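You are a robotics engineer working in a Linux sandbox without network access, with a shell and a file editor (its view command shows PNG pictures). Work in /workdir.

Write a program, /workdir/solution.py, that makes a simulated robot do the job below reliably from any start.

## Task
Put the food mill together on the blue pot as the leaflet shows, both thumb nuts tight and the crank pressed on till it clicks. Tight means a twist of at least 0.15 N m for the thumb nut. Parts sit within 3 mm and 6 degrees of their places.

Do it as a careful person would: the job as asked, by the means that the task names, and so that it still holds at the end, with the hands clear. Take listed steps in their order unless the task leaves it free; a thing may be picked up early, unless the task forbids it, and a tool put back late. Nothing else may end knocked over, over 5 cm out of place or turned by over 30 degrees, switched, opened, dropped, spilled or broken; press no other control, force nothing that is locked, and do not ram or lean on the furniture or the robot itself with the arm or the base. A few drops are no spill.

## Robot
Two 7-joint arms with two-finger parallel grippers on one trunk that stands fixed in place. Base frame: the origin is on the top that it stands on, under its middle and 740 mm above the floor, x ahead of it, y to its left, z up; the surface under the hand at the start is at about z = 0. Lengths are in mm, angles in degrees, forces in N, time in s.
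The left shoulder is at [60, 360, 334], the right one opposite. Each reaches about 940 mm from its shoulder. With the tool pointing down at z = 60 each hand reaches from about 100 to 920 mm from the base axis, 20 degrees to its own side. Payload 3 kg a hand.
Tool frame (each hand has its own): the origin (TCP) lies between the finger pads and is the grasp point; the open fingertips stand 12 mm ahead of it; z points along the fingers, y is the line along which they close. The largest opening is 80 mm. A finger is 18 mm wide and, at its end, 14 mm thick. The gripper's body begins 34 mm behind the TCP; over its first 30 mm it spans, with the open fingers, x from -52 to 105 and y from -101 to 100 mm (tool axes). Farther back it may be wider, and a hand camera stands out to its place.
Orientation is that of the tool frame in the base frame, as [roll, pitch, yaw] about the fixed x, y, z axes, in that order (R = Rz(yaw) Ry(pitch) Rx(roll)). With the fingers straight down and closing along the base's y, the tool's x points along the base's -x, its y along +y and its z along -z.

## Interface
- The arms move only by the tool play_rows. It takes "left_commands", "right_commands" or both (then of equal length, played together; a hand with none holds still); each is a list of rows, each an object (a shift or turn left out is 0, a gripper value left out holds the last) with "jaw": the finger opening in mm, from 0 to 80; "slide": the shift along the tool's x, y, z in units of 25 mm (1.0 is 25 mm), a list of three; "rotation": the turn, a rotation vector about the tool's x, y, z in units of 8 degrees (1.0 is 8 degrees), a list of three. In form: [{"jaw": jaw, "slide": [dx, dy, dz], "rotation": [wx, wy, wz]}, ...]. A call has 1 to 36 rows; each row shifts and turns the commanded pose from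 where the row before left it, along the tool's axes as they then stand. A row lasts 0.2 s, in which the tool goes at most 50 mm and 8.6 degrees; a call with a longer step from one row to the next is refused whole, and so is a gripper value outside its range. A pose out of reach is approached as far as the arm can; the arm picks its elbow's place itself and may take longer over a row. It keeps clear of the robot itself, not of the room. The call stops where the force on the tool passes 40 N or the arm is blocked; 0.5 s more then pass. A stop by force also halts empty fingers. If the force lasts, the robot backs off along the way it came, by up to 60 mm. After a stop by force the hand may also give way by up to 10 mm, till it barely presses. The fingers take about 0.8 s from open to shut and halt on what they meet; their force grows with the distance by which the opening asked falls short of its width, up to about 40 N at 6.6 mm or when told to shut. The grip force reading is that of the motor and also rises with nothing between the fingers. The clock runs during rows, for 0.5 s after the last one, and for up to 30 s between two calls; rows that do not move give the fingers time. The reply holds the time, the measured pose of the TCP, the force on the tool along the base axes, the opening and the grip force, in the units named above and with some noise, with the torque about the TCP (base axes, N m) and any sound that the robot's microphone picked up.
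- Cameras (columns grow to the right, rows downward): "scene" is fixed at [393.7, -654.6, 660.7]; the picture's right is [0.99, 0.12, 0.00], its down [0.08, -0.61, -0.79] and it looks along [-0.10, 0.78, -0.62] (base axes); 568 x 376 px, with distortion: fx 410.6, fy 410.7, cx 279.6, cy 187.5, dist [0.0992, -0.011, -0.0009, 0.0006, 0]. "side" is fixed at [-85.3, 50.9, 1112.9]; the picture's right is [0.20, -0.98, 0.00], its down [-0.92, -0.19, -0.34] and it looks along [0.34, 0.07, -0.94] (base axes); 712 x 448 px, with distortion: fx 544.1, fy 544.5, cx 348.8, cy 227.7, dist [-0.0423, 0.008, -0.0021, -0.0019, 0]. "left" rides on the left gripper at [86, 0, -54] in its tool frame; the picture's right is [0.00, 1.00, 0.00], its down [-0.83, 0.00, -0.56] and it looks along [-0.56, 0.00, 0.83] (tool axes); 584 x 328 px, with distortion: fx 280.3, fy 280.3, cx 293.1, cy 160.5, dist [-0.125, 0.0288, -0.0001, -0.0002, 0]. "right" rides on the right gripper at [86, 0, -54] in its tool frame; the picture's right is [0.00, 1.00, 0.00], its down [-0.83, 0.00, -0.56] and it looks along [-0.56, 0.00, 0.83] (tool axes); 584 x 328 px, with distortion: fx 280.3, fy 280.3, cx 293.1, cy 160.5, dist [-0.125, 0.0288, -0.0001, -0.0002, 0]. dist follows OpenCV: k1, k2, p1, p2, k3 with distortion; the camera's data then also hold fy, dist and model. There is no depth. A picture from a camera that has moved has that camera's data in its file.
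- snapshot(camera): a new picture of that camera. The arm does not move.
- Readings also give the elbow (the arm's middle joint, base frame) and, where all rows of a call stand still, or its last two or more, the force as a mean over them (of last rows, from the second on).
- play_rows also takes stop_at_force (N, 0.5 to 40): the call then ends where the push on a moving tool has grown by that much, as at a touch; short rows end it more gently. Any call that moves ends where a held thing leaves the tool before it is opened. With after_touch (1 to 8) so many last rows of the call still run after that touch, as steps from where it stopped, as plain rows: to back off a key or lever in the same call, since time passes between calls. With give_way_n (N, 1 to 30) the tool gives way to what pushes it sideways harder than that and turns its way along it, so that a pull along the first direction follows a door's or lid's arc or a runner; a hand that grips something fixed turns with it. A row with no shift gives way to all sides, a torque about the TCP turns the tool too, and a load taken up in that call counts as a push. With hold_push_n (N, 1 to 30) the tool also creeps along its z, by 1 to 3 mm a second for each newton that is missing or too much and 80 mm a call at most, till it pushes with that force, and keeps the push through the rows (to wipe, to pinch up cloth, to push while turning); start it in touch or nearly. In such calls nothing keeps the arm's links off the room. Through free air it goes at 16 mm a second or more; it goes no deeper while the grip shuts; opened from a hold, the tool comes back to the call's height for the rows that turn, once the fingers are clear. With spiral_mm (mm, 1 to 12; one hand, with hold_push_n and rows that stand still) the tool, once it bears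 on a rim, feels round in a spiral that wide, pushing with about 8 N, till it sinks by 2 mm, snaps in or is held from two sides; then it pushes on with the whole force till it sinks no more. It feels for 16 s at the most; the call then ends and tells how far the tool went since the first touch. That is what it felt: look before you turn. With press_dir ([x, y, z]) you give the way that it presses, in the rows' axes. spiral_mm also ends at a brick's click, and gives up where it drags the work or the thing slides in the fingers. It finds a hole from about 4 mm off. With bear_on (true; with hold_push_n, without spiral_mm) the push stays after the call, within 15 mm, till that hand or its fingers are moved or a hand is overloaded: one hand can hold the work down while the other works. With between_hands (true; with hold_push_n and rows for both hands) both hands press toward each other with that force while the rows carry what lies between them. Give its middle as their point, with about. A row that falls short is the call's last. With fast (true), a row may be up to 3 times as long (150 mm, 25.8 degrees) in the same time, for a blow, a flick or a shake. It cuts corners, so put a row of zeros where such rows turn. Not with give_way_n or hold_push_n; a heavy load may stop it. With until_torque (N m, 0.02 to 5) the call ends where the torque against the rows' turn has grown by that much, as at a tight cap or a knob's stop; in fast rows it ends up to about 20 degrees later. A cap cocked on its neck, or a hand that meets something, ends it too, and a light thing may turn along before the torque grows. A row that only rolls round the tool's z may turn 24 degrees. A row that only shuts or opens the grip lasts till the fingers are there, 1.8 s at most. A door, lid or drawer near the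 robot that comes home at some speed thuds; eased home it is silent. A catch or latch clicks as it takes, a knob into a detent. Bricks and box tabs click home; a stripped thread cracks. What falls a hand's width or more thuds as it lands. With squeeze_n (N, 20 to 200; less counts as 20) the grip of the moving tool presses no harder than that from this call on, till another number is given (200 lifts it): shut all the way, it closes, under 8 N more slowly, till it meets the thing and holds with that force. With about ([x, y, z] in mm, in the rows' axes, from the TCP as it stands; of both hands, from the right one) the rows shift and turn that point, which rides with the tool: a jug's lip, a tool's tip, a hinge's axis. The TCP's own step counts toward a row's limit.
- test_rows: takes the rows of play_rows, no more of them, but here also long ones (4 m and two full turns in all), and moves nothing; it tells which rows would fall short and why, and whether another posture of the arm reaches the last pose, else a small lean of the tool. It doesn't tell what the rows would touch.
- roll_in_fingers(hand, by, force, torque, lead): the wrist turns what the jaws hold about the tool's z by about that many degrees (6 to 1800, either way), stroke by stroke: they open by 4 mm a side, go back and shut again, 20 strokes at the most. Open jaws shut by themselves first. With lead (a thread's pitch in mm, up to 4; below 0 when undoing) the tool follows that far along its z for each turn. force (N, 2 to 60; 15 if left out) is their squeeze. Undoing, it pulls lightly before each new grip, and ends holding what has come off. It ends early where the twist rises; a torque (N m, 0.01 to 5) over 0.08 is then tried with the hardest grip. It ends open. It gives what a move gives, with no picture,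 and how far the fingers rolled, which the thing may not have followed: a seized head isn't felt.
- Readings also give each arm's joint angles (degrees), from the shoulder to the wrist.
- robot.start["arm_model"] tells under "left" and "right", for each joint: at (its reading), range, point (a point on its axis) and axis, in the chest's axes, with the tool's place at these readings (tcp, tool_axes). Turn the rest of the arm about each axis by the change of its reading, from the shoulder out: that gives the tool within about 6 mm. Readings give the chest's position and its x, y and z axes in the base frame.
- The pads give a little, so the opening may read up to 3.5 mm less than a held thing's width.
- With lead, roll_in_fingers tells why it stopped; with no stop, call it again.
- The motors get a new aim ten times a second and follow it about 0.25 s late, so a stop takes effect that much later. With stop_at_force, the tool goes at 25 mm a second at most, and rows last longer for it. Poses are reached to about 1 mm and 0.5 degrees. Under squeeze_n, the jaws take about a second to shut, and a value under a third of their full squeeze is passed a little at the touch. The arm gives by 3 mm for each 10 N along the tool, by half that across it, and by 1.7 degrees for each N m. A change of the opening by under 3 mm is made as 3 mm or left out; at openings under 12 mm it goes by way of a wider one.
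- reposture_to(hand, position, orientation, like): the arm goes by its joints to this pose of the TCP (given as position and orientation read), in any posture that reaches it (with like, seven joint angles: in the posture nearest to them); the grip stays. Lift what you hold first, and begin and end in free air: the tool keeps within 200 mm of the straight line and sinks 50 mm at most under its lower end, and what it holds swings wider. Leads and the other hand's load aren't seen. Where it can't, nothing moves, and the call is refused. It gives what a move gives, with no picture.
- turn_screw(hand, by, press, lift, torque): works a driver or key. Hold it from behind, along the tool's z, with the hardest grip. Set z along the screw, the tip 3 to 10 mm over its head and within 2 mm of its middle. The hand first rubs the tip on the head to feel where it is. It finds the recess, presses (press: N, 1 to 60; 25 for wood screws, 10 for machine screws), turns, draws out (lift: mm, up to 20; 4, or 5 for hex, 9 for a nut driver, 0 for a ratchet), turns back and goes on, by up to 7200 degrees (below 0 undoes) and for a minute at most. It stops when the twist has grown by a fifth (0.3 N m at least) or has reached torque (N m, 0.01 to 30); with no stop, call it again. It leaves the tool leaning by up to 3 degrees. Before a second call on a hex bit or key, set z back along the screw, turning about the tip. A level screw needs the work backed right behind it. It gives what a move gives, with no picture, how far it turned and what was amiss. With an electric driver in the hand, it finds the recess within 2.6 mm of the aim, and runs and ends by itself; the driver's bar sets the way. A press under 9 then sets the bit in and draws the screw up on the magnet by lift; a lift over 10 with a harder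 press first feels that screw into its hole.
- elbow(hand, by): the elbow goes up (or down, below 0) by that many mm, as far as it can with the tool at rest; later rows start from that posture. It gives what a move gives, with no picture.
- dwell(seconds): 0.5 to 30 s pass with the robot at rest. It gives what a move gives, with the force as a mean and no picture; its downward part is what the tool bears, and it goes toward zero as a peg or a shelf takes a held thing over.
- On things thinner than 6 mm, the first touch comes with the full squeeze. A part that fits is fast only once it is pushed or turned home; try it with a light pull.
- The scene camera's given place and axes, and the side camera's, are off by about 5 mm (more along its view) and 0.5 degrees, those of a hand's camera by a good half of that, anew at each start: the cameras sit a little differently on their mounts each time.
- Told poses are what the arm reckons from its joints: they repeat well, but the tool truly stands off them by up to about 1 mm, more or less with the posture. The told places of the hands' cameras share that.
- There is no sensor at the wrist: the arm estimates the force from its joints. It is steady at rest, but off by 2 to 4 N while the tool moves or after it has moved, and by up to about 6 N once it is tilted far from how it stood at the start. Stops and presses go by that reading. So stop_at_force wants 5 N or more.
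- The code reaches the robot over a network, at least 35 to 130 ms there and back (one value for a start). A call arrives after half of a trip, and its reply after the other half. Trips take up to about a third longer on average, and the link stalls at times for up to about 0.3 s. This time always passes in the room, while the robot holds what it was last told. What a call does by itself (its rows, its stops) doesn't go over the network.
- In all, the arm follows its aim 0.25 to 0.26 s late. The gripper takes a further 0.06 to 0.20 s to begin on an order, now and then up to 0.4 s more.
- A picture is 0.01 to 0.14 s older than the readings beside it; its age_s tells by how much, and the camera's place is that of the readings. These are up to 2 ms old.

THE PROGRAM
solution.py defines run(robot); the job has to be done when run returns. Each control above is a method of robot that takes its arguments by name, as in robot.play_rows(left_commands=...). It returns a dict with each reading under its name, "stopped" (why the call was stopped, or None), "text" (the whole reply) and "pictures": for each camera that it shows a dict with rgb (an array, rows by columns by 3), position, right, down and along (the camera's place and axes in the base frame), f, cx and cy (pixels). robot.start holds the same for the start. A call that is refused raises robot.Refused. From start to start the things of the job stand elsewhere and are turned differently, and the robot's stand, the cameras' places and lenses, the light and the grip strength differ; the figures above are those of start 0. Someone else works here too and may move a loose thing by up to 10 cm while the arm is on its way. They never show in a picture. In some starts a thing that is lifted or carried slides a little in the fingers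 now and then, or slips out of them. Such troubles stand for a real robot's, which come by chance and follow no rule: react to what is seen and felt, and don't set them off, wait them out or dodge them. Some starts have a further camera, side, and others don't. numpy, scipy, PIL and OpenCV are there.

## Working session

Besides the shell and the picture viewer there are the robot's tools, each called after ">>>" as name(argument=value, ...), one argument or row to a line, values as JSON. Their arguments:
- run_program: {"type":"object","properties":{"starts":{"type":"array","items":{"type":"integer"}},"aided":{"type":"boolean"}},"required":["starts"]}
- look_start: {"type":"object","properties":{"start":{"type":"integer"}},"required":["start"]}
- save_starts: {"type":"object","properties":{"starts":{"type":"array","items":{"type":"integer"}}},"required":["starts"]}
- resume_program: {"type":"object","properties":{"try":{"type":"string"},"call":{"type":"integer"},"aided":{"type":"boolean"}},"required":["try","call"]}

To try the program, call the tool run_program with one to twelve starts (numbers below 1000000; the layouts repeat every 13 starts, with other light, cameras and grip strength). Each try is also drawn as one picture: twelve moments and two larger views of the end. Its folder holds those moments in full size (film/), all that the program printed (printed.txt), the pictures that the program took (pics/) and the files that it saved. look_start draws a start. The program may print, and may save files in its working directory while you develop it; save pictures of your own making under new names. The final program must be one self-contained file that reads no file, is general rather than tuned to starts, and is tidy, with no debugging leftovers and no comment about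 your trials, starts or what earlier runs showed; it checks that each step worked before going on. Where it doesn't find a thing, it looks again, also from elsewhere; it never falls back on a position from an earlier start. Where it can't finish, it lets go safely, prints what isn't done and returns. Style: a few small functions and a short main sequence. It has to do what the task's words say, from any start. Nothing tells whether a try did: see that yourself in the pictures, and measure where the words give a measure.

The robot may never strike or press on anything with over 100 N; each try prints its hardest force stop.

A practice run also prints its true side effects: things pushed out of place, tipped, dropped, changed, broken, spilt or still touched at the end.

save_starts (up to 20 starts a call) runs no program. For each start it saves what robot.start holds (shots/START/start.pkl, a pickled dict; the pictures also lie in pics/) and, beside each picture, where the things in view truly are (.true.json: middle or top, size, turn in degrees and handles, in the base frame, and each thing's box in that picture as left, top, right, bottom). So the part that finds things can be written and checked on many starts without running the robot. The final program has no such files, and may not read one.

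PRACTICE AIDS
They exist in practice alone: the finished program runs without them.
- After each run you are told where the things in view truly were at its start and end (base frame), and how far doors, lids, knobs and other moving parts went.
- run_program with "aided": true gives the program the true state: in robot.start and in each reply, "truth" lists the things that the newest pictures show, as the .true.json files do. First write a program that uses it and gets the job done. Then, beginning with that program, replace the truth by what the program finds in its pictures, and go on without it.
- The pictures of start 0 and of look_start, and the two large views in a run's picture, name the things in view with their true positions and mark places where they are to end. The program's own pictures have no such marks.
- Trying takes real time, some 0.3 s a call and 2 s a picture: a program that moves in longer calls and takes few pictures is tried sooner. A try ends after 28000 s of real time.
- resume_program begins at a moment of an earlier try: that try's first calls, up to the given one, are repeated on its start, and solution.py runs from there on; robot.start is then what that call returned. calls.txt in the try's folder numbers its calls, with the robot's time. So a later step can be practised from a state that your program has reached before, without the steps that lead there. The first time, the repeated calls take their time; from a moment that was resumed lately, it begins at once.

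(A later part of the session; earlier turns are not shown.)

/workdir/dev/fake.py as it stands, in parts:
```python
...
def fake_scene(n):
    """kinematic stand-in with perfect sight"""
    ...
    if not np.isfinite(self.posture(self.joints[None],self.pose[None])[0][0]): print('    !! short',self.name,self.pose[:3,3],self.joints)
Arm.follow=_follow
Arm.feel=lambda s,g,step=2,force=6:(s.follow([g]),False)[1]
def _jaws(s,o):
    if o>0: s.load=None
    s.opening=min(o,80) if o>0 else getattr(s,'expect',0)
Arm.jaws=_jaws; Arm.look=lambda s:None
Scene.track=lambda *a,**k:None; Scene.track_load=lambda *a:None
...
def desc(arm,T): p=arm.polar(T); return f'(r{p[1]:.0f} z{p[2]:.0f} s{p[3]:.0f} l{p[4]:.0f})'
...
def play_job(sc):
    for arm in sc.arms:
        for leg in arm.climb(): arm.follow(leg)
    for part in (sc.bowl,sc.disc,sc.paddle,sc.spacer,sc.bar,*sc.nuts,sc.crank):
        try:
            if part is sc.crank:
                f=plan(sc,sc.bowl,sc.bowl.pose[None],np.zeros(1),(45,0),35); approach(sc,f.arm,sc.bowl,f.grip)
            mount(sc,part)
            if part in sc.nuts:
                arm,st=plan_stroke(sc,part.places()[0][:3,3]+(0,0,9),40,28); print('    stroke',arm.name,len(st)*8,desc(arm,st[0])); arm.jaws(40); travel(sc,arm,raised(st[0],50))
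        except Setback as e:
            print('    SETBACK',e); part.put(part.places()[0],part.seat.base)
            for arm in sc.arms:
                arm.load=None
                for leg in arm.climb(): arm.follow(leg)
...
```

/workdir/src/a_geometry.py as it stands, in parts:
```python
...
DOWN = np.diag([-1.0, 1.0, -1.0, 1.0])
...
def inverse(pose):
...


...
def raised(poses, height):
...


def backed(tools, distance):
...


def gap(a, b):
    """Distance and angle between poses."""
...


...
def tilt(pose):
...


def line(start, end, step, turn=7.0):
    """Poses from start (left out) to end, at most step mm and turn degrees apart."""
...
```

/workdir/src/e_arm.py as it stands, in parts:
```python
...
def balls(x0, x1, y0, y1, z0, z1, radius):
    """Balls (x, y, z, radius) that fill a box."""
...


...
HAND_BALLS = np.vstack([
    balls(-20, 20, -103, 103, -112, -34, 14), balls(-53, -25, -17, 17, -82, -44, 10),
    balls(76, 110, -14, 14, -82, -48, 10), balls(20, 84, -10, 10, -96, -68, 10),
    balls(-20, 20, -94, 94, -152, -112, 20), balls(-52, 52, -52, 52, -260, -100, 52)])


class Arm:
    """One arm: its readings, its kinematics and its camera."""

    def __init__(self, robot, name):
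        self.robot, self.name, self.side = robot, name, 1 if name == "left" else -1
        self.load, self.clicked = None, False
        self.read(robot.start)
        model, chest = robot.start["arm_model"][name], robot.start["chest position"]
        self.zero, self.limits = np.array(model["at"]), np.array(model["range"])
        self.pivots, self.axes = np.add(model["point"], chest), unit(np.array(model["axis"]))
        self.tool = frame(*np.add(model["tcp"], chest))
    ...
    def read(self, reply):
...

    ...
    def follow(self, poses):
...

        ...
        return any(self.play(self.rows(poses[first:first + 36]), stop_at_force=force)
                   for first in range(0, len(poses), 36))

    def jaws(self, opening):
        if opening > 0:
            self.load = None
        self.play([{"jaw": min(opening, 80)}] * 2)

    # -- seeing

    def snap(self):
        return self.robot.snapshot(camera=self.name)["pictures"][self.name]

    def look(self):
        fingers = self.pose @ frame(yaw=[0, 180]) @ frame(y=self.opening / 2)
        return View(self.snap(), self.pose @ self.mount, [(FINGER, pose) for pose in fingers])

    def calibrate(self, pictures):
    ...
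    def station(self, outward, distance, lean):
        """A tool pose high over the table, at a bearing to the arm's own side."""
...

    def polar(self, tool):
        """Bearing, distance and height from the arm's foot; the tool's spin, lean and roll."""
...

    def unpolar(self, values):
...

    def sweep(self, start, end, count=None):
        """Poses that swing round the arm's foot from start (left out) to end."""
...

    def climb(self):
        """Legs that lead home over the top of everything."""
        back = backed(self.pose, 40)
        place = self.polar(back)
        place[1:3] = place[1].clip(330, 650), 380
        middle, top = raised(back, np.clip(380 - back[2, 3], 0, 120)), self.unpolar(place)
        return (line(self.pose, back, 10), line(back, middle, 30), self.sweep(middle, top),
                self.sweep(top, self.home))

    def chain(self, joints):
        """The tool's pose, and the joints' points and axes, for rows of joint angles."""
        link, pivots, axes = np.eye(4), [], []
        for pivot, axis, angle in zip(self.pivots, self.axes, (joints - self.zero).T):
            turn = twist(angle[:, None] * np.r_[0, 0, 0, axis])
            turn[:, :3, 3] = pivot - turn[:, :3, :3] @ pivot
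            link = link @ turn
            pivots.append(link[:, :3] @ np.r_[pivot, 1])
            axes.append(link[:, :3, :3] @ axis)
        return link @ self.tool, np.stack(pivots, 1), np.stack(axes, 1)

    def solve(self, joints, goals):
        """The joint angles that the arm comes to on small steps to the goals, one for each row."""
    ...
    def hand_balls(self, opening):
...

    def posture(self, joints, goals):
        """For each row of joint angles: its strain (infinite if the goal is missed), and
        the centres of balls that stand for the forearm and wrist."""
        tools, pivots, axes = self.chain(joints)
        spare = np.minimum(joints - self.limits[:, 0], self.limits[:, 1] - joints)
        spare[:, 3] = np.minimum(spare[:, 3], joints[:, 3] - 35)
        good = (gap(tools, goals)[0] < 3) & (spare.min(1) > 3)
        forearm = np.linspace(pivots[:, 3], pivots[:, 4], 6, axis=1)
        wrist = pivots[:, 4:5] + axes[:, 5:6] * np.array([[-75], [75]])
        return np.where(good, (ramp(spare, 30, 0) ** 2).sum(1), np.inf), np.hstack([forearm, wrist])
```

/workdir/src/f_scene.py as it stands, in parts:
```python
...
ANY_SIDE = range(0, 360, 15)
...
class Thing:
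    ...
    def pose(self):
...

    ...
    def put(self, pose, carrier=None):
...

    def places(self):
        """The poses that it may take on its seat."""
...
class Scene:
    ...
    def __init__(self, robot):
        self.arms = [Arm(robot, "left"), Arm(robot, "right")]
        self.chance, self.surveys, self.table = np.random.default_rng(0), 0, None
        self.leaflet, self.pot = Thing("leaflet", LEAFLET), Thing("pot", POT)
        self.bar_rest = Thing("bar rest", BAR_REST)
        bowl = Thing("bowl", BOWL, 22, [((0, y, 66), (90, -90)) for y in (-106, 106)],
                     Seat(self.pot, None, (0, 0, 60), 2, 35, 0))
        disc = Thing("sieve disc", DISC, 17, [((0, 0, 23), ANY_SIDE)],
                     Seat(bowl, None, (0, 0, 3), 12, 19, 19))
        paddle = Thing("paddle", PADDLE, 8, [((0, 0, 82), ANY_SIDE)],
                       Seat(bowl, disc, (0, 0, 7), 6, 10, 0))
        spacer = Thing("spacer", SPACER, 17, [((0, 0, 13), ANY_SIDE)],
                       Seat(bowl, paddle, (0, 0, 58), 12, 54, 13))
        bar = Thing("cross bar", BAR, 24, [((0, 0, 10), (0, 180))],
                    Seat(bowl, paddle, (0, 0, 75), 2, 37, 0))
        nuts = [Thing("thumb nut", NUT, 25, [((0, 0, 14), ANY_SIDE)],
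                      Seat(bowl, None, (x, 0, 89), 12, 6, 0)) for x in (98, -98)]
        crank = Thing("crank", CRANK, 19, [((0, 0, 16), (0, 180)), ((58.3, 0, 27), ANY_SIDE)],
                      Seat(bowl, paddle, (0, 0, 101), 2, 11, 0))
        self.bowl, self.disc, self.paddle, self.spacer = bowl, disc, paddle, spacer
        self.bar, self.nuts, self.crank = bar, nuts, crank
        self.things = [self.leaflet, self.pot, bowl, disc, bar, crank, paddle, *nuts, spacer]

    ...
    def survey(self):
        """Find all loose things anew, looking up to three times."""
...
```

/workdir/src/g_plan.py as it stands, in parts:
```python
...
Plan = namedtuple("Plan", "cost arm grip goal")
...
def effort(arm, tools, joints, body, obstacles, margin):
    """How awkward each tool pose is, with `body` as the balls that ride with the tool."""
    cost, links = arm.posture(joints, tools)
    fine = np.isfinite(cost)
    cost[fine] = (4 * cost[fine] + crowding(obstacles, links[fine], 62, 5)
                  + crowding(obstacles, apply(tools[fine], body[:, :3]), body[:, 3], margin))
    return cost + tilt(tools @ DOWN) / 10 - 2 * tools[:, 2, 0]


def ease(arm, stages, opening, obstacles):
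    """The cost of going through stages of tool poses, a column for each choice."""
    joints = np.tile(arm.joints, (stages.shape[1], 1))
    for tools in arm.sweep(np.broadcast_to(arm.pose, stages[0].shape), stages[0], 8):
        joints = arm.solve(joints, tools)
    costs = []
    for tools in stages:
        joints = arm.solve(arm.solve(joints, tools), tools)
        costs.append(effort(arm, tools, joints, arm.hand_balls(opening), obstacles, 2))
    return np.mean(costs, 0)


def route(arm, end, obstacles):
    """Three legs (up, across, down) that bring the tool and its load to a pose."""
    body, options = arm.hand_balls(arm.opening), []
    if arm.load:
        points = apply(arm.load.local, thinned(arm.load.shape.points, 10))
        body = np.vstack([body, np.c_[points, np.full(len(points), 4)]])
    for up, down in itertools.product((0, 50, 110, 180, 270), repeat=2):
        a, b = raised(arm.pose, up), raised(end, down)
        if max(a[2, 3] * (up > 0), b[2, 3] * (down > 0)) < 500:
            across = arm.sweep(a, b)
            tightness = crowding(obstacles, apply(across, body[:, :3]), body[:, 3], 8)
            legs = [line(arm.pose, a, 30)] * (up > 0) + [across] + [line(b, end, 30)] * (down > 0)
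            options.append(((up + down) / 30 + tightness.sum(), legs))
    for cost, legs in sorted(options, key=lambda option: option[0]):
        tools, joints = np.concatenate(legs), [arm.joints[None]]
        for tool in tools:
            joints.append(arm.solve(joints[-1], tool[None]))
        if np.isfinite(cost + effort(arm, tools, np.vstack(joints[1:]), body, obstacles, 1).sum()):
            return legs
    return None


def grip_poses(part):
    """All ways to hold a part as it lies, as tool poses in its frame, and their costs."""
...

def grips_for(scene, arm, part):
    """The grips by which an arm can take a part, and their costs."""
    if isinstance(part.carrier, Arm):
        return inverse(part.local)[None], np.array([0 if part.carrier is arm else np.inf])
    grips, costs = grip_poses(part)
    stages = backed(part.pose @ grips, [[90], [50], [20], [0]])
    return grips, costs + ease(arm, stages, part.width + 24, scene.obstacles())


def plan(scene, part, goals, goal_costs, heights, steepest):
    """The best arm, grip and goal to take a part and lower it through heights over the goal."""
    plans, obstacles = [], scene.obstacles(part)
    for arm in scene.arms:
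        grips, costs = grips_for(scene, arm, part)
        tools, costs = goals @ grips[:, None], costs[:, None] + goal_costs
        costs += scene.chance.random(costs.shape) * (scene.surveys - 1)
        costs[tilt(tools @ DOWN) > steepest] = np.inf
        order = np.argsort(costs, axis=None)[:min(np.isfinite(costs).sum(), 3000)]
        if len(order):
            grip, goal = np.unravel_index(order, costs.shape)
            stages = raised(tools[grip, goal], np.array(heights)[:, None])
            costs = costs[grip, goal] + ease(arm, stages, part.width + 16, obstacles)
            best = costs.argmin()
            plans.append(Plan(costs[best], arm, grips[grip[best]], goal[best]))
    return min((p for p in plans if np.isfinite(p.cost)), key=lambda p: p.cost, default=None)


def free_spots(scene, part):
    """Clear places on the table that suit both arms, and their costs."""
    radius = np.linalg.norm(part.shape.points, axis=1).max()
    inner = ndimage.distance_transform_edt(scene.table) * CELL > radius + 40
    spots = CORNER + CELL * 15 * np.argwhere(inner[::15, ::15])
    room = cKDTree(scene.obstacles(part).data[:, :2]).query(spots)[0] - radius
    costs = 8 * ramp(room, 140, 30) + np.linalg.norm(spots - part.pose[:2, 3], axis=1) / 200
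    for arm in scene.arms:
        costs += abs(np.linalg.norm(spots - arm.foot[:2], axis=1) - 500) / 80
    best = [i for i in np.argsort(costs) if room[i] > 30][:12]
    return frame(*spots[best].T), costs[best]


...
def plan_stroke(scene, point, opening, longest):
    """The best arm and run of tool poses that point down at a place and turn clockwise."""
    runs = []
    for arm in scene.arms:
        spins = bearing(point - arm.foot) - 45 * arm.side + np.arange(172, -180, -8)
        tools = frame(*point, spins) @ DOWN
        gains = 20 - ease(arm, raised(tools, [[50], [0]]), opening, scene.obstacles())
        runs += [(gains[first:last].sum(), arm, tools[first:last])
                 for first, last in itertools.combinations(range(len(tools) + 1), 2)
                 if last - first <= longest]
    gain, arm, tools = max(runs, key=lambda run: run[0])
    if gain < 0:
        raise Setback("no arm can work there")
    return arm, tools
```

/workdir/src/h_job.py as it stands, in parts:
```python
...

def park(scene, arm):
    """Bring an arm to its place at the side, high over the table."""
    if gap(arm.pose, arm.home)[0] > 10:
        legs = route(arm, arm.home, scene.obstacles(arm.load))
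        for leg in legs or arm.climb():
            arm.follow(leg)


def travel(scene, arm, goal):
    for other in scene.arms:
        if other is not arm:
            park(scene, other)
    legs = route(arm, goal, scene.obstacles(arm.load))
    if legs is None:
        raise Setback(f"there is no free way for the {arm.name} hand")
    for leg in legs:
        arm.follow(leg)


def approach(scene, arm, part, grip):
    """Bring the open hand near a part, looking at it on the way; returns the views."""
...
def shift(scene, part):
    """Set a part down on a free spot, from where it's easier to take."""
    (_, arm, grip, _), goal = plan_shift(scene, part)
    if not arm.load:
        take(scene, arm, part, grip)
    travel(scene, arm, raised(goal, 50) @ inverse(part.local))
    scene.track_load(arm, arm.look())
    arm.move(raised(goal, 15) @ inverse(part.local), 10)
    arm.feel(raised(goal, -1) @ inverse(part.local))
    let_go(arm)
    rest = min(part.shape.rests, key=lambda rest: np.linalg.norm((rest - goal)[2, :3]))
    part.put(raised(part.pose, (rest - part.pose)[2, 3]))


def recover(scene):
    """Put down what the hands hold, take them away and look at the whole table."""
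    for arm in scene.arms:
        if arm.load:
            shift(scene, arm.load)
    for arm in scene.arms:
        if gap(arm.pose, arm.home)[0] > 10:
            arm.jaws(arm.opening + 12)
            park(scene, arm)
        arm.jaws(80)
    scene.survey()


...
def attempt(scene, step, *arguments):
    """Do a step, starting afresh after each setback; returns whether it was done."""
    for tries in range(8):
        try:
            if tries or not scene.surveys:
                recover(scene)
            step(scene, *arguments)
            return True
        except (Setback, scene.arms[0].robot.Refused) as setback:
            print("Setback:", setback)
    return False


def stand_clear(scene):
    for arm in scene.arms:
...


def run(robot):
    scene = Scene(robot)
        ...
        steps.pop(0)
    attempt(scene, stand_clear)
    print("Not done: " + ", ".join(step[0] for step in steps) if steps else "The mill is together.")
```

```bash
cd /workdir && python - <<'EOF'
def sub(f,a,b,n=1):
    s=open(f).read(); assert a in s,(f,a); open(f,'w').write(s.replace(a,b,n))
def between(f,a,b,new):
    s=open(f).read(); i=s.index(a); j=s.index(b,i); open(f,'w').write(s[:i]+new+s[j:])
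f='src/g_plan.py'
between(f,'def ease(','def route(','''def ease(arm, start, joints, stages, opening, obstacles):
    """The cost of going through stages of tool poses, a column for each choice, and the
    joint angles at the first stage."""
    joints = np.broadcast_to(joints, (stages.shape[1], 7))
    for tools in arm.sweep(np.broadcast_to(start, stages[0].shape), stages[0], 8):
        joints = arm.solve(joints, tools)
    arrival, costs = joints, np.zeros(len(joints))
    for tools in stages:
        joints, fine = arm.solve(arm.solve(joints, tools), tools), np.isfinite(costs)
        if fine.any():
            costs[fine] += effort(arm, tools[fine], joints[fine], arm.hand_balls(opening), obstacles, 2)
    return costs / len(stages), arrival


''')
between(f,'def grips_for(','def free_spots(','''def grips_for(scene, arm, part):
    """The grips by which an arm can take a part, their costs, and how the arm then stands."""
    if isinstance(part.carrier, Arm):
        cost = 0 if part.carrier is arm else np.inf
        return inverse(part.local)[None], np.array([cost]), arm.pose[None], arm.joints[None]
    grips, costs = grip_poses(part)
    stages = backed(part.pose @ grips, [[90], [50], [20], [0]])
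    extra, joints = ease(arm, arm.pose, arm.joints, stages, part.width + 24, scene.obstacles())
    return grips, costs + extra, stages[0], joints


def plan(scene, part, goals, goal_costs, heights, steepest):
    """The best arm, grip and goal to take a part and lower it through heights over the goal."""
    best, obstacles = Plan(np.inf, None, None, None), scene.obstacles(part)
    for arm in scene.arms:
        grips, costs, starts, joints = grips_for(scene, arm, part)
        tools, costs = goals @ grips[:, None], costs[:, None] + goal_costs
        costs += scene.chance.random(costs.shape) * (scene.surveys - 1)
        costs[tilt(tools @ DOWN) > steepest] = np.inf
        order = np.argsort(costs, axis=None)[:6000]
        for first in range(0, len(order), 300):
            grip, goal = np.unravel_index(order[first:first + 300], costs.shape)
            if costs[grip[0], goal[0]] + 1 >= best.cost:
                break
            stages = raised(tools[grip, goal], np.array(heights)[:, None])
            sums = costs[grip, goal] + ease(arm, starts[grip], joints[grip], stages,
                                            part.width + 16, obstacles)[0]
            if sums.min() < best.cost:
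                best = Plan(sums.min(), arm, grips[grip[sums.argmin()]], goal[sums.argmin()])
    return best if best.arm else None


''')
sub(f,'''        gains = 20 - ease(arm, raised(tools, [[50], [0]]), opening, scene.obstacles())
''','''        stages = raised(tools, [[50], [0]])
        gains = 20 - ease(arm, arm.pose, arm.joints, stages, opening, scene.obstacles())[0]
''')
f='src/e_arm.py'
sub(f,'''    # -- seeing
''','''    def unwind(self):
        """At home, undo the twist that long moves leave in the shoulder."""
        if abs(self.joints - HOME_JOINTS).max() > 15:
            yaw, pitch, roll = Rotation.from_matrix(self.home[:3, :3]).as_euler("ZYX", True).tolist()
            self.read(self.robot.reposture_to(hand=self.name, position=self.home[:3, 3].tolist(),
                                              orientation=[roll, pitch, yaw], like=HOME_JOINTS))

    # -- seeing
''')
sub(f,'''

class Arm:''','''HOME_JOINTS = [-60, -13, 0, 125, 0, 68, 0]


class Arm:''')
f='src/h_job.py'
between(f,'def park(','    legs = route(arm, goal','''def park(scene):
    """Bring the arms to their places at the sides, high over the table."""
    for arm in scene.arms:
        if gap(arm.pose, arm.home)[0] > 10:
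            for leg in route(arm, arm.home, scene.obstacles(arm.load)) or arm.climb():
                arm.follow(leg)
        arm.unwind()


def travel(scene, arm, goal):
''')
sub(f,'''    part.put(raised(part.pose, (rest - part.pose)[2, 3]))
''','''    part.put(raised(part.pose, (rest - part.pose)[2, 3]))
    park(scene)
''')
between(f,'''    for arm in scene.arms:
        if gap(arm.pose, arm.home)[0] > 10:
            arm.jaws''','    scene.survey()','''        arm.jaws(arm.opening + 12)
    park(scene)
    for arm in scene.arms:
        arm.jaws(80)
''')
sub(f,'''            step(scene, *arguments)
''','''            park(scene)
            step(scene, *arguments)
''')
between(f,'def stand_clear(','def run(','')
sub(f,'attempt(scene, stand_clear)','attempt(scene, park)')
f='dev/fake.py'
sub(f,'Arm.follow=_follow','''Arm.follow=_follow
def _unwind(s):
    j=np.array([HOME_JOINTS],float)
    for i in range(3): j=s.solve(j,s.home[None])
    s.joints=j[0]
Arm.unwind=_unwind''')
sub(f,'''            if part is sc.crank:''','''            park(sc)
            if part is sc.crank:''')
sub(f,'approach(sc,f.arm,sc.bowl,f.grip)','approach(sc,f.arm,sc.bowl,f.grip); park(sc)')
sub(f,'                arm,st=plan_stroke','                park(sc); arm,st=plan_stroke')
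sub(f,"    for part in (sc.bowl","    park(sc); print([a.joints for a in sc.arms])\n    for part in (sc.bowl")
EOF
export OMP_NUM_THREADS=1 OPENBLAS_NUM_THREADS=1; (python dev/fake.py 0 1 2 3 4 5 6 > v/a.txt 2>&1 &  python dev/fake.py 7 8 9 10 11 12 > v/b.txt 2>&1; wait); cat v/a.txt v/b.txt | cut -c1-150
```

```text
layout 0
[array([-60.  , -18.84,  -0.  , 131.64,   0.  ,  67.21,  -0.  ]), array([-60.  , -18.84,   0.  , 131.64,   0.  ,  67.2 ,  -0.  ])]
    bowl seat 0.3s 4.3 left (r414 z66 s-22 l0) -> (r322 z126 s37 l0)
    sieve disc seat 1.6s 7.3 left (r495 z23 s27 l15) -> (r245 z86 s-8 l15)
    SETBACK there is no free way for the left hand
    paddle seat 3.7s 4.6 right (r325 z82 s-106 l0) -> (r523 z149 s6 l0)
    spacer seat 2.9s 5.9 right (r537 z14 s113 l0) -> (r523 z132 s201 l0)
    !! short right [ 285.   -749.61  380.  ] [-174.73   36.18  125.12  129.96  -29.98   75.03   24.81]
    cross bar seat 0.4s 4.0 right (r609 z24 s57 l0) -> (r523 z145 s186 l0)
    !! short right [ 285.   -749.61  380.  ] [-171.11   39.32  123.01  129.61  -33.06   76.86   27.33]
    thumb nut seat 2.2s 2.8 right (r483 z14 s69 l0) -> (r620 z164 s20 l0)
    stroke right 224 (r620 z158 s209 l0)
    thumb nut seat 2.4s 4.2 left (r689 z14 s49 l0) -> (r328 z164 s-207 l0)
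    !! short left [285.   749.81 380.  ] [-165.72   44.89  120.42  128.97  -38.12   80.35   31.43]
    stroke left 128 (r328 z158 s-73 l0)
    bowl seat 0.4s 1.9 right (r543 z126 s107 l0) -> (r543 z126 s107 l0)
    crank seat 0.1s None
    crank shift 0.3s 20.4 left (r394 z19 s-163 l-31) -> (r622 z32 s68 l60)
    crank seat 1.9s 6.6 right (r297 z16 s48 l15) -> (r523 z177 s6 l15)
layout 1
[array([-60.  , -18.85,  -0.01, 131.64,   0.  ,  67.21,  -0.  ]), array([-60.  , -18.83,  -0.  , 131.63,  -0.  ,  67.19,   0.01])]
    bowl seat 0.5s 4.6 left (r326 z66 s-120 l0) -> (r479 z126 s-146 l0)
    sieve disc seat 4.4s 3.9 right (r367 z23 s166 l0) -> (r631 z86 s91 l0)
    paddle seat 3.5s 2.3 left (r670 z82 s31 l0) -> (r395 z149 s-213 l0)
    !! short left [285.1  749.51 380.  ] [-169.84   40.54  122.33  129.46  -34.21   77.61   28.26]
    spacer seat 5.8s 4.9 left (r471 z14 s52 l0) -> (r395 z132 s-213 l0)
    !! short left [285.1  749.51 380.  ] [-172.02   38.49  123.51  129.7   -32.26   76.38   26.68]
    cross bar seat 0.4s 3.8 right (r447 z24 s64 l0) -> (r631 z145 s46 l0)
    thumb nut seat 2.6s 2.9 right (r536 z14 s-46 l0) -> (r567 z164 s53 l0)
    stroke right 224 (r567 z158 s193 l0)
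    thumb nut seat 3.4s 2.8 right (r561 z14 s56 l0) -> (r702 z164 s25 l0)
    stroke right 224 (r702 z158 s201 l0)
    bowl seat 0.4s 1.9 left (r479 z126 s-146 l0) -> (r479 z126 s-146 l0)
    crank seat 0.1s None
    crank shift 0.5s 22.8 left (r618 z19 s-205 l-31) -> (r821 z32 s-129 l60)
    crank seat 2.4s 3.2 right (r520 z16 s88 l0) -> (r631 z177 s46 l0)
layout 2
[array([-60.  , -18.84,   0.  , 131.63,   0.  ,  67.21,  -0.  ]), array([-60.  , -18.84,  -0.  , 131.63,  -0.  ,  67.2 ,  -0.  ])]
    bowl seat 0.4s 1.8 right (r616 z66 s19 l0) -> (r626 z126 s37 l0)
    sieve disc seat 2.7s 2.1 left (r581 z23 s-36 l0) -> (r543 z86 s-189 l0)
    paddle seat 2.9s 4.0 left (r351 z82 s-53 l0) -> (r543 z149 s6 l0)
    spacer seat 1.5s 4.6 left (r632 z14 s-96 l0) -> (r543 z133 s-174 l0)
    cross bar seat 0.4s 3.9 right (r701 z24 s31 l0) -> (r545 z145 s133 l0)
    !! short right [ 284.9  -749.81  380.  ] [-173.22   37.44  124.19  129.82  -31.26   75.76   25.83]
    thumb nut seat 0.7s None
    thumb nut shift 0.7s None
    thumb nut shift 0.7s None
    SETBACK no arm can move the thumb nut
    thumb nut seat 2.0s 2.8 left (r482 z14 s-134 l0) -> (r468 z164 s-137 l0)
    stroke right 224 (r483 z158 s145 l0)
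    bowl seat 0.3s 1.9 left (r488 z126 s-64 l0) -> (r488 z126 s-64 l0)
    crank seat 0.1s None
    crank shift 0.1s None
    crank shift 0.5s 19.0 left (r639 z18 s-159 l-14) -> (r582 z18 s-84 l-14)
    crank seat 0.1s None
    crank shift 0.2s None
    crank shift 0.2s 12.1 left (r582 z16 s-83 l1) -> (r499 z16 s43 l1)
    crank seat 0.1s None
    crank shift 0.2s 21.3 left (r502 z19 s-136 l-31) -> (r572 z31 s53 l60)
    crank seat 1.9s 3.2 left (r522 z16 s-41 l0) -> (r543 z177 s-144 l0)
layout 3
[array([-60.  , -18.84,   0.  , 131.63,  -0.  ,  67.22,   0.01]), array([-60.  , -18.84,  -0.  , 131.62,  -0.  ,  67.22,  -0.  ])]
    bowl seat 0.3s 4.8 left (r829 z66 s-135 l15) -> (r668 z126 s-63 l15)
    sieve disc seat 5.2s 2.1 right (r703 z23 s-20 l0) -> (r715 z86 s-1 l0)
    paddle seat 2.7s 4.3 right (r531 z82 s-22 l15) -> (r715 z149 s89 l15)
    spacer seat 3.1s 4.6 left (r555 z14 s-102 l0) -> (r627 z132 s-132 l0)
    cross bar seat 0.4s 3.8 right (r472 z24 s124 l0) -> (r715 z145 s-46 l0)
    thumb nut seat 2.2s 3.4 right (r625 z14 s203 l0) -> (r786 z164 s-41 l0)
    stroke left 224 (r721 z158 s31 l0)
    thumb nut seat 2.9s 2.8 right (r563 z14 s199 l0) -> (r651 z164 s-52 l0)
    stroke left 224 (r535 z158 s39 l0)
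    bowl seat 0.3s 1.9 left (r602 z126 s-81 l0) -> (r602 z126 s-81 l0)
    crank seat 0.1s None
    crank shift 0.2s 23.2 right (r728 z19 s-50 l-31) -> (r773 z32 s157 l60)
    crank seat 2.8s 3.2 right (r760 z16 s72 l0) -> (r715 z177 s134 l0)
layout 4
[array([-60.  , -18.84,   0.  , 131.63,   0.  ,  67.2 ,  -0.  ]), array([-60.  , -18.84,  -0.  , 131.63,   0.  ,  67.2 ,   0.  ])]
    bowl seat 0.3s 3.7 left (r797 z66 s-63 l0) -> (r613 z126 s-148 l0)
    sieve disc seat 5.0s 2.1 right (r693 z23 s38 l0) -> (r703 z86 s103 l0)
    paddle seat 3.0s 4.1 left (r450 z82 s58 l15) -> (r526 z149 s83 l15)
    spacer seat 3.1s 4.6 left (r724 z14 s19 l0) -> (r526 z132 s-82 l0)
    cross bar seat 0.3s 3.9 left (r488 z24 s-120 l0) -> (r526 z145 s-52 l0)
    thumb nut seat 3.1s 6.5 right (r442 z16 s-61 l15) -> (r759 z165 s202 l15)
    stroke left 224 (r472 z158 s87 l0)
    thumb nut seat 2.8s 2.8 right (r545 z14 s163 l0) -> (r657 z164 s66 l0)
    stroke left 224 (r592 z158 s23 l0)
    bowl seat 0.3s 1.9 left (r613 z126 s-148 l0) -> (r613 z126 s-148 l0)
    crank seat 0.2s None
    crank shift 0.2s None
    crank shift 1.0s 17.9 right (r576 z18 s165 l14) -> (r478 z18 s-23 l14)
    crank seat 0.1s None
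    crank shift 0.8s 32.3 right (r472 z19 s-22 l-31) -> (r470 z38 s-120 l60)
    SETBACK there is no free way for the right hand
layout 5
[array([-60.  , -18.84,   0.01, 131.64,  -0.  ,  67.2 ,   0.01]), array([-60.  , -18.84,  -0.  , 131.63,   0.01,  67.21,   0.  ])]
    bowl seat 0.5s 1.8 left (r720 z66 s-132 l0) -> (r662 z126 s36 l0)
    sieve disc seat 2.7s 2.1 left (r611 z23 s-194 l0) -> (r581 z86 s-92 l0)
    paddle seat 5.7s 4.1 right (r796 z82 s140 l15) -> (r518 z149 s51 l15)
    spacer seat 4.8s 4.7 right (r686 z14 s146 l0) -> (r518 z132 s126 l0)
    cross bar seat 0.4s 3.8 right (r631 z24 s25 l0) -> (r518 z145 s51 l0)
    thumb nut seat 1.7s 2.8 left (r503 z14 s-107 l0) -> (r519 z164 s-55 l0)
    stroke right 224 (r584 z158 s193 l0)
    thumb nut seat 2.0s 2.8 left (r602 z15 s-142 l0) -> (r651 z164 s-41 l0)
    stroke left 224 (r651 z158 s15 l0)
    bowl seat 0.4s 1.9 left (r508 z126 s51 l0) -> (r508 z126 s51 l0)
    crank seat 0.1s None
    crank shift 0.4s None
    crank shift 0.8s 12.1 left (r562 z16 s-117 l1) -> (r578 z16 s-89 l1)
    crank seat 0.1s None
    crank shift 0.4s None
    crank shift 0.8s 12.0 left (r578 z16 s-89 l1) -> (r578 z16 s-89 l1)
    crank seat 0.1s None
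    crank shift 0.4s None
    crank shift 0.8s 12.0 left (r578 z16 s-89 l1) -> (r578 z16 s-89 l1)
    crank seat 0.1s None
    crank shift 0.4s None
    crank shift 0.7s 12.0 left (r578 z16 s-89 l1) -> (r578 z16 s-89 l1)
    SETBACK no arm can bring the crank to its seat
layout 6
[array([-60.  , -18.84,  -0.  , 131.63,   0.  ,  67.21,   0.  ]), array([-60.  , -18.84,   0.  , 131.62,  -0.  ,  67.22,   0.01])]
    bowl seat 0.4s 1.8 left (r750 z66 s-51 l0) -> (r491 z126 s-41 l0)
    sieve disc seat 3.0s 2.1 left (r471 z23 s-49 l0) -> (r575 z86 s-4 l0)
    paddle seat 3.3s 4.9 left (r326 z82 s62 l0) -> (r575 z149 s56 l0)
    spacer seat 1.5s 4.6 left (r585 z14 s-110 l0) -> (r575 z132 s-34 l0)
    cross bar seat 0.5s 3.8 right (r691 z24 s191 l0) -> (r600 z145 s161 l0)
    thumb nut seat 3.7s 3.2 right (r553 z14 s158 l0) -> (r693 z164 s-17 l0)
    stroke left 224 (r635 z158 s63 l0)
    thumb nut seat 1.6s 2.8 left (r649 z14 s8 l0) -> (r527 z164 s65 l0)
    stroke right 224 (r508 z158 s169 l0)
    bowl seat 0.3s 1.9 left (r491 z126 s-41 l0) -> (r491 z126 s-41 l0)
    crank seat 0.1s None
    crank shift 0.5s 21.6 left (r502 z19 s-188 l-31) -> (r567 z32 s47 l60)
    crank seat 1.8s 3.2 left (r520 z16 s-47 l0) -> (r575 z177 s-124 l0)
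layout 7
[array([-60.  , -18.84,  -0.  , 131.63,  -0.  ,  67.21,  -0.  ]), array([-60.  , -18.84,   0.  , 131.65,  -0.  ,  67.2 ,   0.01])]
    bowl seat 0.3s 5.8 left (r350 z66 s-38 l15) -> (r291 z126 s38 l15)
    sieve disc seat 4.6s 2.1 right (r682 z23 s95 l0) -> (r575 z86 s67 l0)
    paddle seat 5.5s 4.7 right (r313 z82 s-124 l0) -> (r575 z149 s82 l0)
    spacer seat 5.5s 9.7 right (r255 z16 s16 l15) -> (r574 z134 s96 l15)
    cross bar seat 0.5s 4.0 right (r510 z24 s57 l0) -> (r575 z145 s202 l0)
    !! short right [ 285.   -749.91  380.  ] [-174.63   36.26  125.05  129.96  -30.08   75.09   24.89]
    thumb nut seat 3.8s 3.5 right (r378 z15 s-23 l0) -> (r485 z164 s26 l0)
    stroke right 224 (r485 z158 s185 l0)
    thumb nut seat 2.1s 9.4 right (r211 z17 s1 l30) -> (r665 z166 s198 l30)
    SETBACK there is no free way for the right hand
    bowl seat 0.3s 1.9 right (r621 z126 s121 l0) -> (r621 z126 s121 l0)
    crank seat 0.1s None
    crank shift 0.1s None
    crank shift 0.1s None
    crank shift 0.1s None
    crank shift 0.1s None
    SETBACK no arm can move the crank
layout 8
[array([-60.  , -18.83,  -0.  , 131.61,   0.  ,  67.22,   0.  ]), array([-60.  , -18.85,   0.  , 131.63,  -0.  ,  67.23,  -0.01])]
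    bowl seat 0.6s 1.8 left (r451 z66 s-47 l0) -> (r726 z126 s-25 l0)
    sieve disc seat 1.1s 2.4 left (r669 z23 s-109 l0) -> (r631 z86 s-89 l0)
    paddle seat 2.7s 5.8 right (r306 z82 s-15 l15) -> (r339 z149 s0 l15)
    spacer seat 0.9s 8.0 left (r797 z16 s-168 l15) -> (r631 z134 s76 l15)
    cross bar seat 0.3s 7.1 right (r365 z24 s90 l0) -> (r339 z145 s-30 l0)
    thumb nut seat 1.7s 12.9 left (r688 z17 s-96 l-30) -> (r685 z166 s-126 l-30)
    stroke left 224 (r684 z158 s71 l0)
    thumb nut seat 2.7s 7.8 right (r497 z16 s-115 l15) -> (r259 z165 s-11 l15)
    stroke left 224 (r590 z158 s71 l0)
    bowl seat 0.4s 1.9 left (r541 z126 s-35 l0) -> (r541 z126 s-35 l0)
    crank seat 0.1s None
    crank shift 0.4s None
    crank shift 0.8s 16.0 right (r324 z16 s-59 l-1) -> (r551 z16 s197 l-1)
    crank seat 0.1s None
    crank shift 0.4s 19.0 right (r556 z19 s198 l-31) -> (r535 z31 s-15 l60)
    crank seat 3.6s 4.9 right (r546 z16 s69 l0) -> (r339 z177 s150 l0)
layout 9
[array([-60.  , -18.84,  -0.  , 131.65,   0.  ,  67.19,   0.  ]), array([-60.  , -18.84,   0.  , 131.64,  -0.  ,  67.19,   0.  ])]
    bowl seat 0.3s 1.8 left (r754 z66 s-169 l0) -> (r661 z126 s-40 l0)
    sieve disc seat 2.9s 2.1 left (r710 z23 s3 l0) -> (r584 z86 s-92 l0)
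    paddle seat 2.7s 2.2 left (r447 z82 s60 l0) -> (r584 z149 s-107 l0)
    spacer seat 4.1s 4.8 right (r605 z14 s-56 l0) -> (r561 z132 s175 l0)
    !! short right [ 285.   -749.71  380.  ] [-171.06   39.36  122.97  129.6   -33.11   76.88   27.36]
    cross bar seat 0.5s 5.9 right (r592 z24 s26 l15) -> (r561 z145 s145 l15)
    thumb nut seat 1.7s 8.1 left (r466 z16 s7 l-15) -> (r659 z165 s-143 l-15)
    stroke right 224 (r644 z158 s161 l0)
    thumb nut seat 1.6s 2.8 left (r608 z14 s-139 l0) -> (r517 z164 s51 l0)
    stroke right 224 (r484 z158 s153 l0)
    bowl seat 0.3s 1.9 left (r517 z126 s-55 l0) -> (r517 z126 s-55 l0)
    crank seat 0.1s None
    crank shift 0.1s None
    crank shift 0.6s 15.7 left (r310 z18 s-51 l14) -> (r552 z18 s55 l14)
    crank seat 0.1s None
    crank shift 0.3s None
    crank shift 0.5s 11.4 left (r551 z16 s-124 l1) -> (r551 z16 s-124 l1)
    crank seat 0.1s None
    crank shift 0.3s None
    crank shift 0.5s 11.4 left (r551 z16 s-124 l1) -> (r551 z16 s-124 l1)
    crank seat 0.1s None
    crank shift 0.3s None
    crank shift 0.5s 11.4 left (r551 z16 s-124 l1) -> (r551 z16 s-124 l1)
    SETBACK no arm can bring the crank to its seat
layout 10
[array([-60.  , -18.83,   0.  , 131.63,   0.  ,  67.2 ,   0.01]), array([-60.  , -18.84,   0.  , 131.64,   0.  ,  67.21,   0.  ])]
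    bowl seat 0.5s 1.8 left (r553 z66 s-27 l0) -> (r591 z126 s-204 l0)
    !! short left [285.   749.61 380.  ] [-175.06   35.9   125.32  130.    -29.71   74.88   24.59]
    sieve disc seat 3.5s 8.1 right (r291 z23 s2 l15) -> (r270 z86 s-15 l15)
    paddle seat 2.0s 6.0 right (r466 z82 s-16 l15) -> (r270 z149 s-0 l15)
    spacer seat 2.2s 4.6 left (r697 z14 s61 l0) -> (r689 z132 s-80 l0)
    cross bar seat 0.2s 8.2 right (r424 z24 s-78 l15) -> (r270 z145 s-15 l15)
    thumb nut seat 2.2s 7.5 left (r686 z16 s-66 l-15) -> (r729 z165 s-117 l-15)
    stroke left 224 (r728 z158 s71 l0)
    thumb nut seat 1.1s 11.8 right (r527 z17 s-95 l45) -> (r181 z166 s6 l45)
    stroke left 224 (r662 z158 s71 l0)
    bowl seat 0.2s 1.9 left (r591 z126 s-24 l0) -> (r591 z126 s-24 l0)
    crank seat 0.1s None
    crank shift 0.1s None
    crank shift 0.5s 18.6 right (r236 z19 s-66 l29) -> (r537 z19 s38 l29)
    crank seat 0.1s None
    crank shift 0.7s 17.5 right (r530 z19 s41 l-31) -> (r561 z31 s37 l60)
    crank seat 2.2s 3.5 left (r396 z16 s45 l0) -> (r689 z177 s70 l0)
layout 11
[array([-60.  , -18.85,   0.  , 131.63,   0.  ,  67.22,   0.  ]), array([-60.  , -18.83,  -0.  , 131.61,   0.  ,  67.22,  -0.  ])]
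    bowl seat 0.3s 3.2 left (r430 z66 s-8 l0) -> (r362 z126 s40 l0)
    sieve disc seat 5.0s 3.5 right (r344 z23 s-47 l0) -> (r577 z86 s-8 l0)
    paddle seat 4.6s 3.4 right (r371 z82 s-22 l0) -> (r577 z149 s52 l0)
    spacer seat 3.9s 4.6 right (r643 z14 s117 l0) -> (r577 z132 s67 l0)
    cross bar seat 0.4s 3.8 right (r469 z24 s27 l0) -> (r577 z145 s37 l0)
    thumb nut seat 3.2s 3.4 right (r780 z15 s-62 l0) -> (r502 z164 s43 l0)
    stroke right 224 (r502 z158 s185 l0)
    thumb nut seat 1.7s 9.6 left (r574 z17 s116 l30) -> (r219 z166 s-21 l30)
    stroke right 224 (r659 z158 s201 l0)
    bowl seat 0.4s 1.9 right (r646 z126 s134 l0) -> (r646 z126 s134 l0)
    crank seat 0.1s None
    crank shift 0.4s 22.5 left (r620 z19 s-19 l-31) -> (r785 z32 s-125 l60)
    crank seat 2.9s 3.2 right (r460 z16 s87 l0) -> (r577 z177 s37 l0)
layout 12
[array([-60.  , -18.84,   0.  , 131.65,   0.  ,  67.2 ,  -0.  ]), array([-60.  , -18.84,   0.01, 131.64,  -0.  ,  67.2 ,   0.01])]
    bowl seat 0.4s 4.8 left (r339 z66 s-48 l15) -> (r357 z126 s29 l15)
    sieve disc seat 6.1s 2.8 right (r379 z23 s-11 l0) -> (r585 z86 s156 l0)
    paddle seat 5.3s 3.4 right (r371 z82 s-7 l0) -> (r585 z149 s36 l0)
    spacer seat 1.7s 9.9 right (r719 z16 s152 l-15) -> (r584 z134 s51 l-15)
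    cross bar seat 0.4s 3.8 right (r547 z24 s64 l0) -> (r585 z145 s201 l0)
    thumb nut seat 3.0s 2.9 right (r686 z14 s-10 l0) -> (r494 z164 s25 l0)
    stroke right 224 (r494 z158 s185 l0)
    thumb nut seat 2.7s 3.3 right (r510 z14 s91 l0) -> (r677 z164 s198 l0)
    stroke right 224 (r677 z158 s201 l0)
    bowl seat 0.5s 1.9 right (r630 z126 s120 l0) -> (r630 z126 s120 l0)
    crank seat 0.1s None
    crank shift 0.1s None
    crank shift 1.3s 13.4 left (r484 z18 s89 l14) -> (r612 z18 s-208 l14)
    crank seat 0.1s None
    crank shift 1.0s 19.3 left (r617 z19 s-206 l-31) -> (r616 z31 s109 l60)
    crank seat 2.5s 7.6 left (r619 z27 s5 l0) -> (r310 z188 s-57 l0)
```

```bash
cd /workdir && python - <<'EOF'
def sub(f,a,b,n=1):
    s=open(f).read(); assert a in s,(f,a); open(f,'w').write(s.replace(a,b,n))
def between(f,a,b,new):
    s=open(f).read(); i=s.index(a); j=s.index(b,i); open(f,'w').write(s[:i]+new+s[j:])
f='src/e_arm.py'
between(f,'    def unwind(','    # -- seeing','''    def go_home(self):
        """From overhead, undo the twist that long moves leave in the joints and swing aside."""
        outward = self.polar(self.pose)[0] * self.side
        tool = self.station(outward, 450, 0)
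        yaw, pitch, roll = Rotation.from_matrix(tool[:3, :3]).as_euler("ZYX", True).tolist()
        self.read(self.robot.reposture_to(
            hand=self.name, position=tool[:3, 3].tolist(), orientation=[roll, pitch, yaw],
            like=[-float(outward), -19, 0, 132, 0, 67, 0]))
        self.follow(self.sweep(self.pose, self.home))

''')
sub(f,'HOME_JOINTS = [-60, -13, 0, 125, 0, 68, 0]\n','')
between(f,'    def climb(','    def chain(','''    def overhead(self):
        """A pose above everything on the table, not far from the present one."""
        toward, _, _, spin, _, _ = self.polar(self.pose)
        toward = self.side * np.clip(toward * self.side, -55, 60)
        return self.unpolar(np.array([toward, 450, 380, spin, 0, 0]))

    def climb(self):
        """Legs that lead overhead when nothing is known about the way."""
        back = backed(self.pose, 40)
        high = raised(back, np.clip(380 - back[2, 3], 0, 200))
        return line(self.pose, back, 10), line(back, high, 30), self.sweep(high, self.overhead())

''')
sub(f,'''    balls(-20, 20, -103, 103, -112, -34, 14), balls(-53, -25, -17, 17, -82, -44, 10),
    balls(76, 110, -14, 14, -82, -48, 10), balls(20, 84, -10, 10, -96, -68, 10),
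    balls(-20, 20, -94, 94, -152, -112, 20), balls(-52, 52, -52, 52, -260, -100, 52)])''',
'''    balls(-20, 20, -103, 103, -48, -34, 7), balls(-20, 20, -103, 103, -112, -38, 20),
    balls(-53, -25, -17, 17, -82, -44, 10), balls(76, 110, -14, 14, -82, -48, 10),
    balls(20, 84, -10, 10, -96, -68, 10), balls(-20, 20, -94, 94, -152, -112, 20),
    balls(-52, 52, -52, 52, -260, -100, 52)])''')
sub(f,'(spare.min(1) > 3)','(spare.min(1) > 2)')
f='src/h_job.py'
between(f,'''            for leg in route(arm, arm.home''','def travel','''            known = scene.leaflet.pose is not None
            for leg in known and route(arm, arm.overhead(), scene.obstacles()) or arm.climb():
                arm.follow(leg)
            arm.go_home()


''')
sub('src/f_scene.py','[((0, 0, 16), (0, 180)), ((58.3, 0, 27), ANY_SIDE)]','[((0, 0, 18), ANY_SIDE), ((58.3, 0, 27), ANY_SIDE)]')
sub('src/g_plan.py','4 * cost[fine] +','8 * cost[fine] +')
f='dev/fake.py'
between(f,'def _unwind','Arm.feel=','''def _home(s):
    j=np.array([[-60,-19,0,132,0,67,0]],float)
    for i in range(3): j=s.solve(j,s.home[None])
    s.joints=j[0]; s.pose=s.home
Arm.go_home=_home
''')
sub(f,"    park(sc); print([a.joints for a in sc.arms])\n","")
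EOF
cat > dev/t11.py <<'EOF'
__name__='x'; exec(open('/workdir/dev/fake.py').read())
sc=fake_scene(5); park(sc)
print(sc.arms[0].limits.T)
for part in (sc.bowl,sc.disc,sc.paddle,sc.spacer,sc.bar,*sc.nuts): part.put(part.places()[0],part.seat.base)
part=sc.crank
for arm in sc.arms:
    g,c,st,j=grips_for(sc,arm,part)
    for k in range(len(g)):
        print(arm.name,g[k][:3,3],desc(arm,part.pose@g[k]),'rel',tilt(g[k]@DOWN).round(),c[k].round(1),j[k].round())
print(free_spots(sc,part)[0][:,:2,3].T)
EOF
export OMP_NUM_THREADS=1 OPENBLAS_NUM_THREADS=1; python dev/t11.py | awk '$0 !~ /rel 1[0-9][0-9]/' | head -70
```

```text
[[-164.  -99. -164.    6. -164.  -33. -209.]
 [ 164.   99.  164.  174.  164.  179.  119.]]
left [ 0.    6.93 18.  ] (r515 z16 s-120 l1) rel 90.0 4.4 [ -24.   18.   22.  136.  -15.   26. -110.]
left [-0.    8.83 20.37] (r514 z18 s-120 l16) rel 75.0 5.8 [-22.  16.  22. 139. -52.  24. -73.]
left [-0.    8.83 20.37] (r514 z18 s60 l-16) rel 75.0 inf [-30.  18.  30. 139. -55.  26. 109.]
left [ 0.    6.93 18.  ] (r515 z16 s60 l-1) rel 90.0 4.4 [-28.  18.  26. 136. -18.  26.  72.]
left [58.3   5.05 27.  ] (r562 z16 s-117 l1) rel 90.0 6.6 [ -23.   24.   25.  127.  -20.   30. -103.]
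left [58.3   6.94 28.86] (r561 z18 s-116 l16) rel 75.0 8.1 [-19.  23.  25. 129. -50.  30. -72.]
left [58.3   7.89 31.56] (r560 z19 s-115 l31) rel 60.0 9.7 [-14.  24.  27. 129. -73.  41. -47.]
left [58.3   7.89 31.56] (r560 z19 s65 l-31) rel 60.0 inf [-25.  27.  38. 129. -77.  45. 134.]
left [58.3   6.94 28.86] (r561 z18 s64 l-16) rel 75.0 14.5 [-20.  23.  26. 129. -51.  31. 108.]
left [58.3   5.05 27.  ] (r562 z16 s63 l-1) rel 90.0 6.7 [-23.  24.  25. 127. -20.  30.  77.]
right [ 0.    6.93 18.  ] (r889 z16 s185 l1) rel 90.0 inf [  22.   51.   45.   68.  -45.   55. -163.]
right [-0.    8.83 20.37] (r887 z18 s186 l16) rel 75.0 inf [  37.   80.   48.   40.  -53.   58. -172.]
right [-0.    8.83 20.37] (r887 z18 s6 l-16) rel 75.0 inf [ 41.  76.  33.  40. -38.  55.   5.]
right [ 0.    6.93 18.  ] (r889 z16 s5 l-1) rel 90.0 inf [ 36.  59.  33.  65. -35.  61.   8.]
right [58.3   5.05 27.  ] (r888 z16 s189 l1) rel 90.0 inf [  20.   52.   43.   69.  -44.   56. -168.]
right [58.3   6.94 28.86] (r886 z18 s190 l16) rel 75.0 inf [  33.   80.   47.   40.  -52.   57. -177.]
right [58.3   7.89 31.56] (r883 z19 s190 l31) rel 60.0 inf [  18.   73.   48.   69.  -67.   31. -161.]
right [58.3   7.89 31.56] (r883 z19 s10 l-31) rel 60.0 inf [ 29.  64.  28.  71. -41.  22.  10.]
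right [58.3   6.94 28.86] (r886 z18 s10 l-16) rel 75.0 inf [ 37.  76.  33.  41. -36.  54.   0.]
right [58.3   5.05 27.  ] (r888 z16 s9 l-1) rel 90.0 inf [ 34.  61.  31.  61. -33.  63.   3.]
[[580. 580. 640. 520. 580. 580. 640. 640. 520. 640. 580. 520.]
 [380. 320. 260. 440. 260. 440. 320. 380. 500. 200. 500. 380.]]
```

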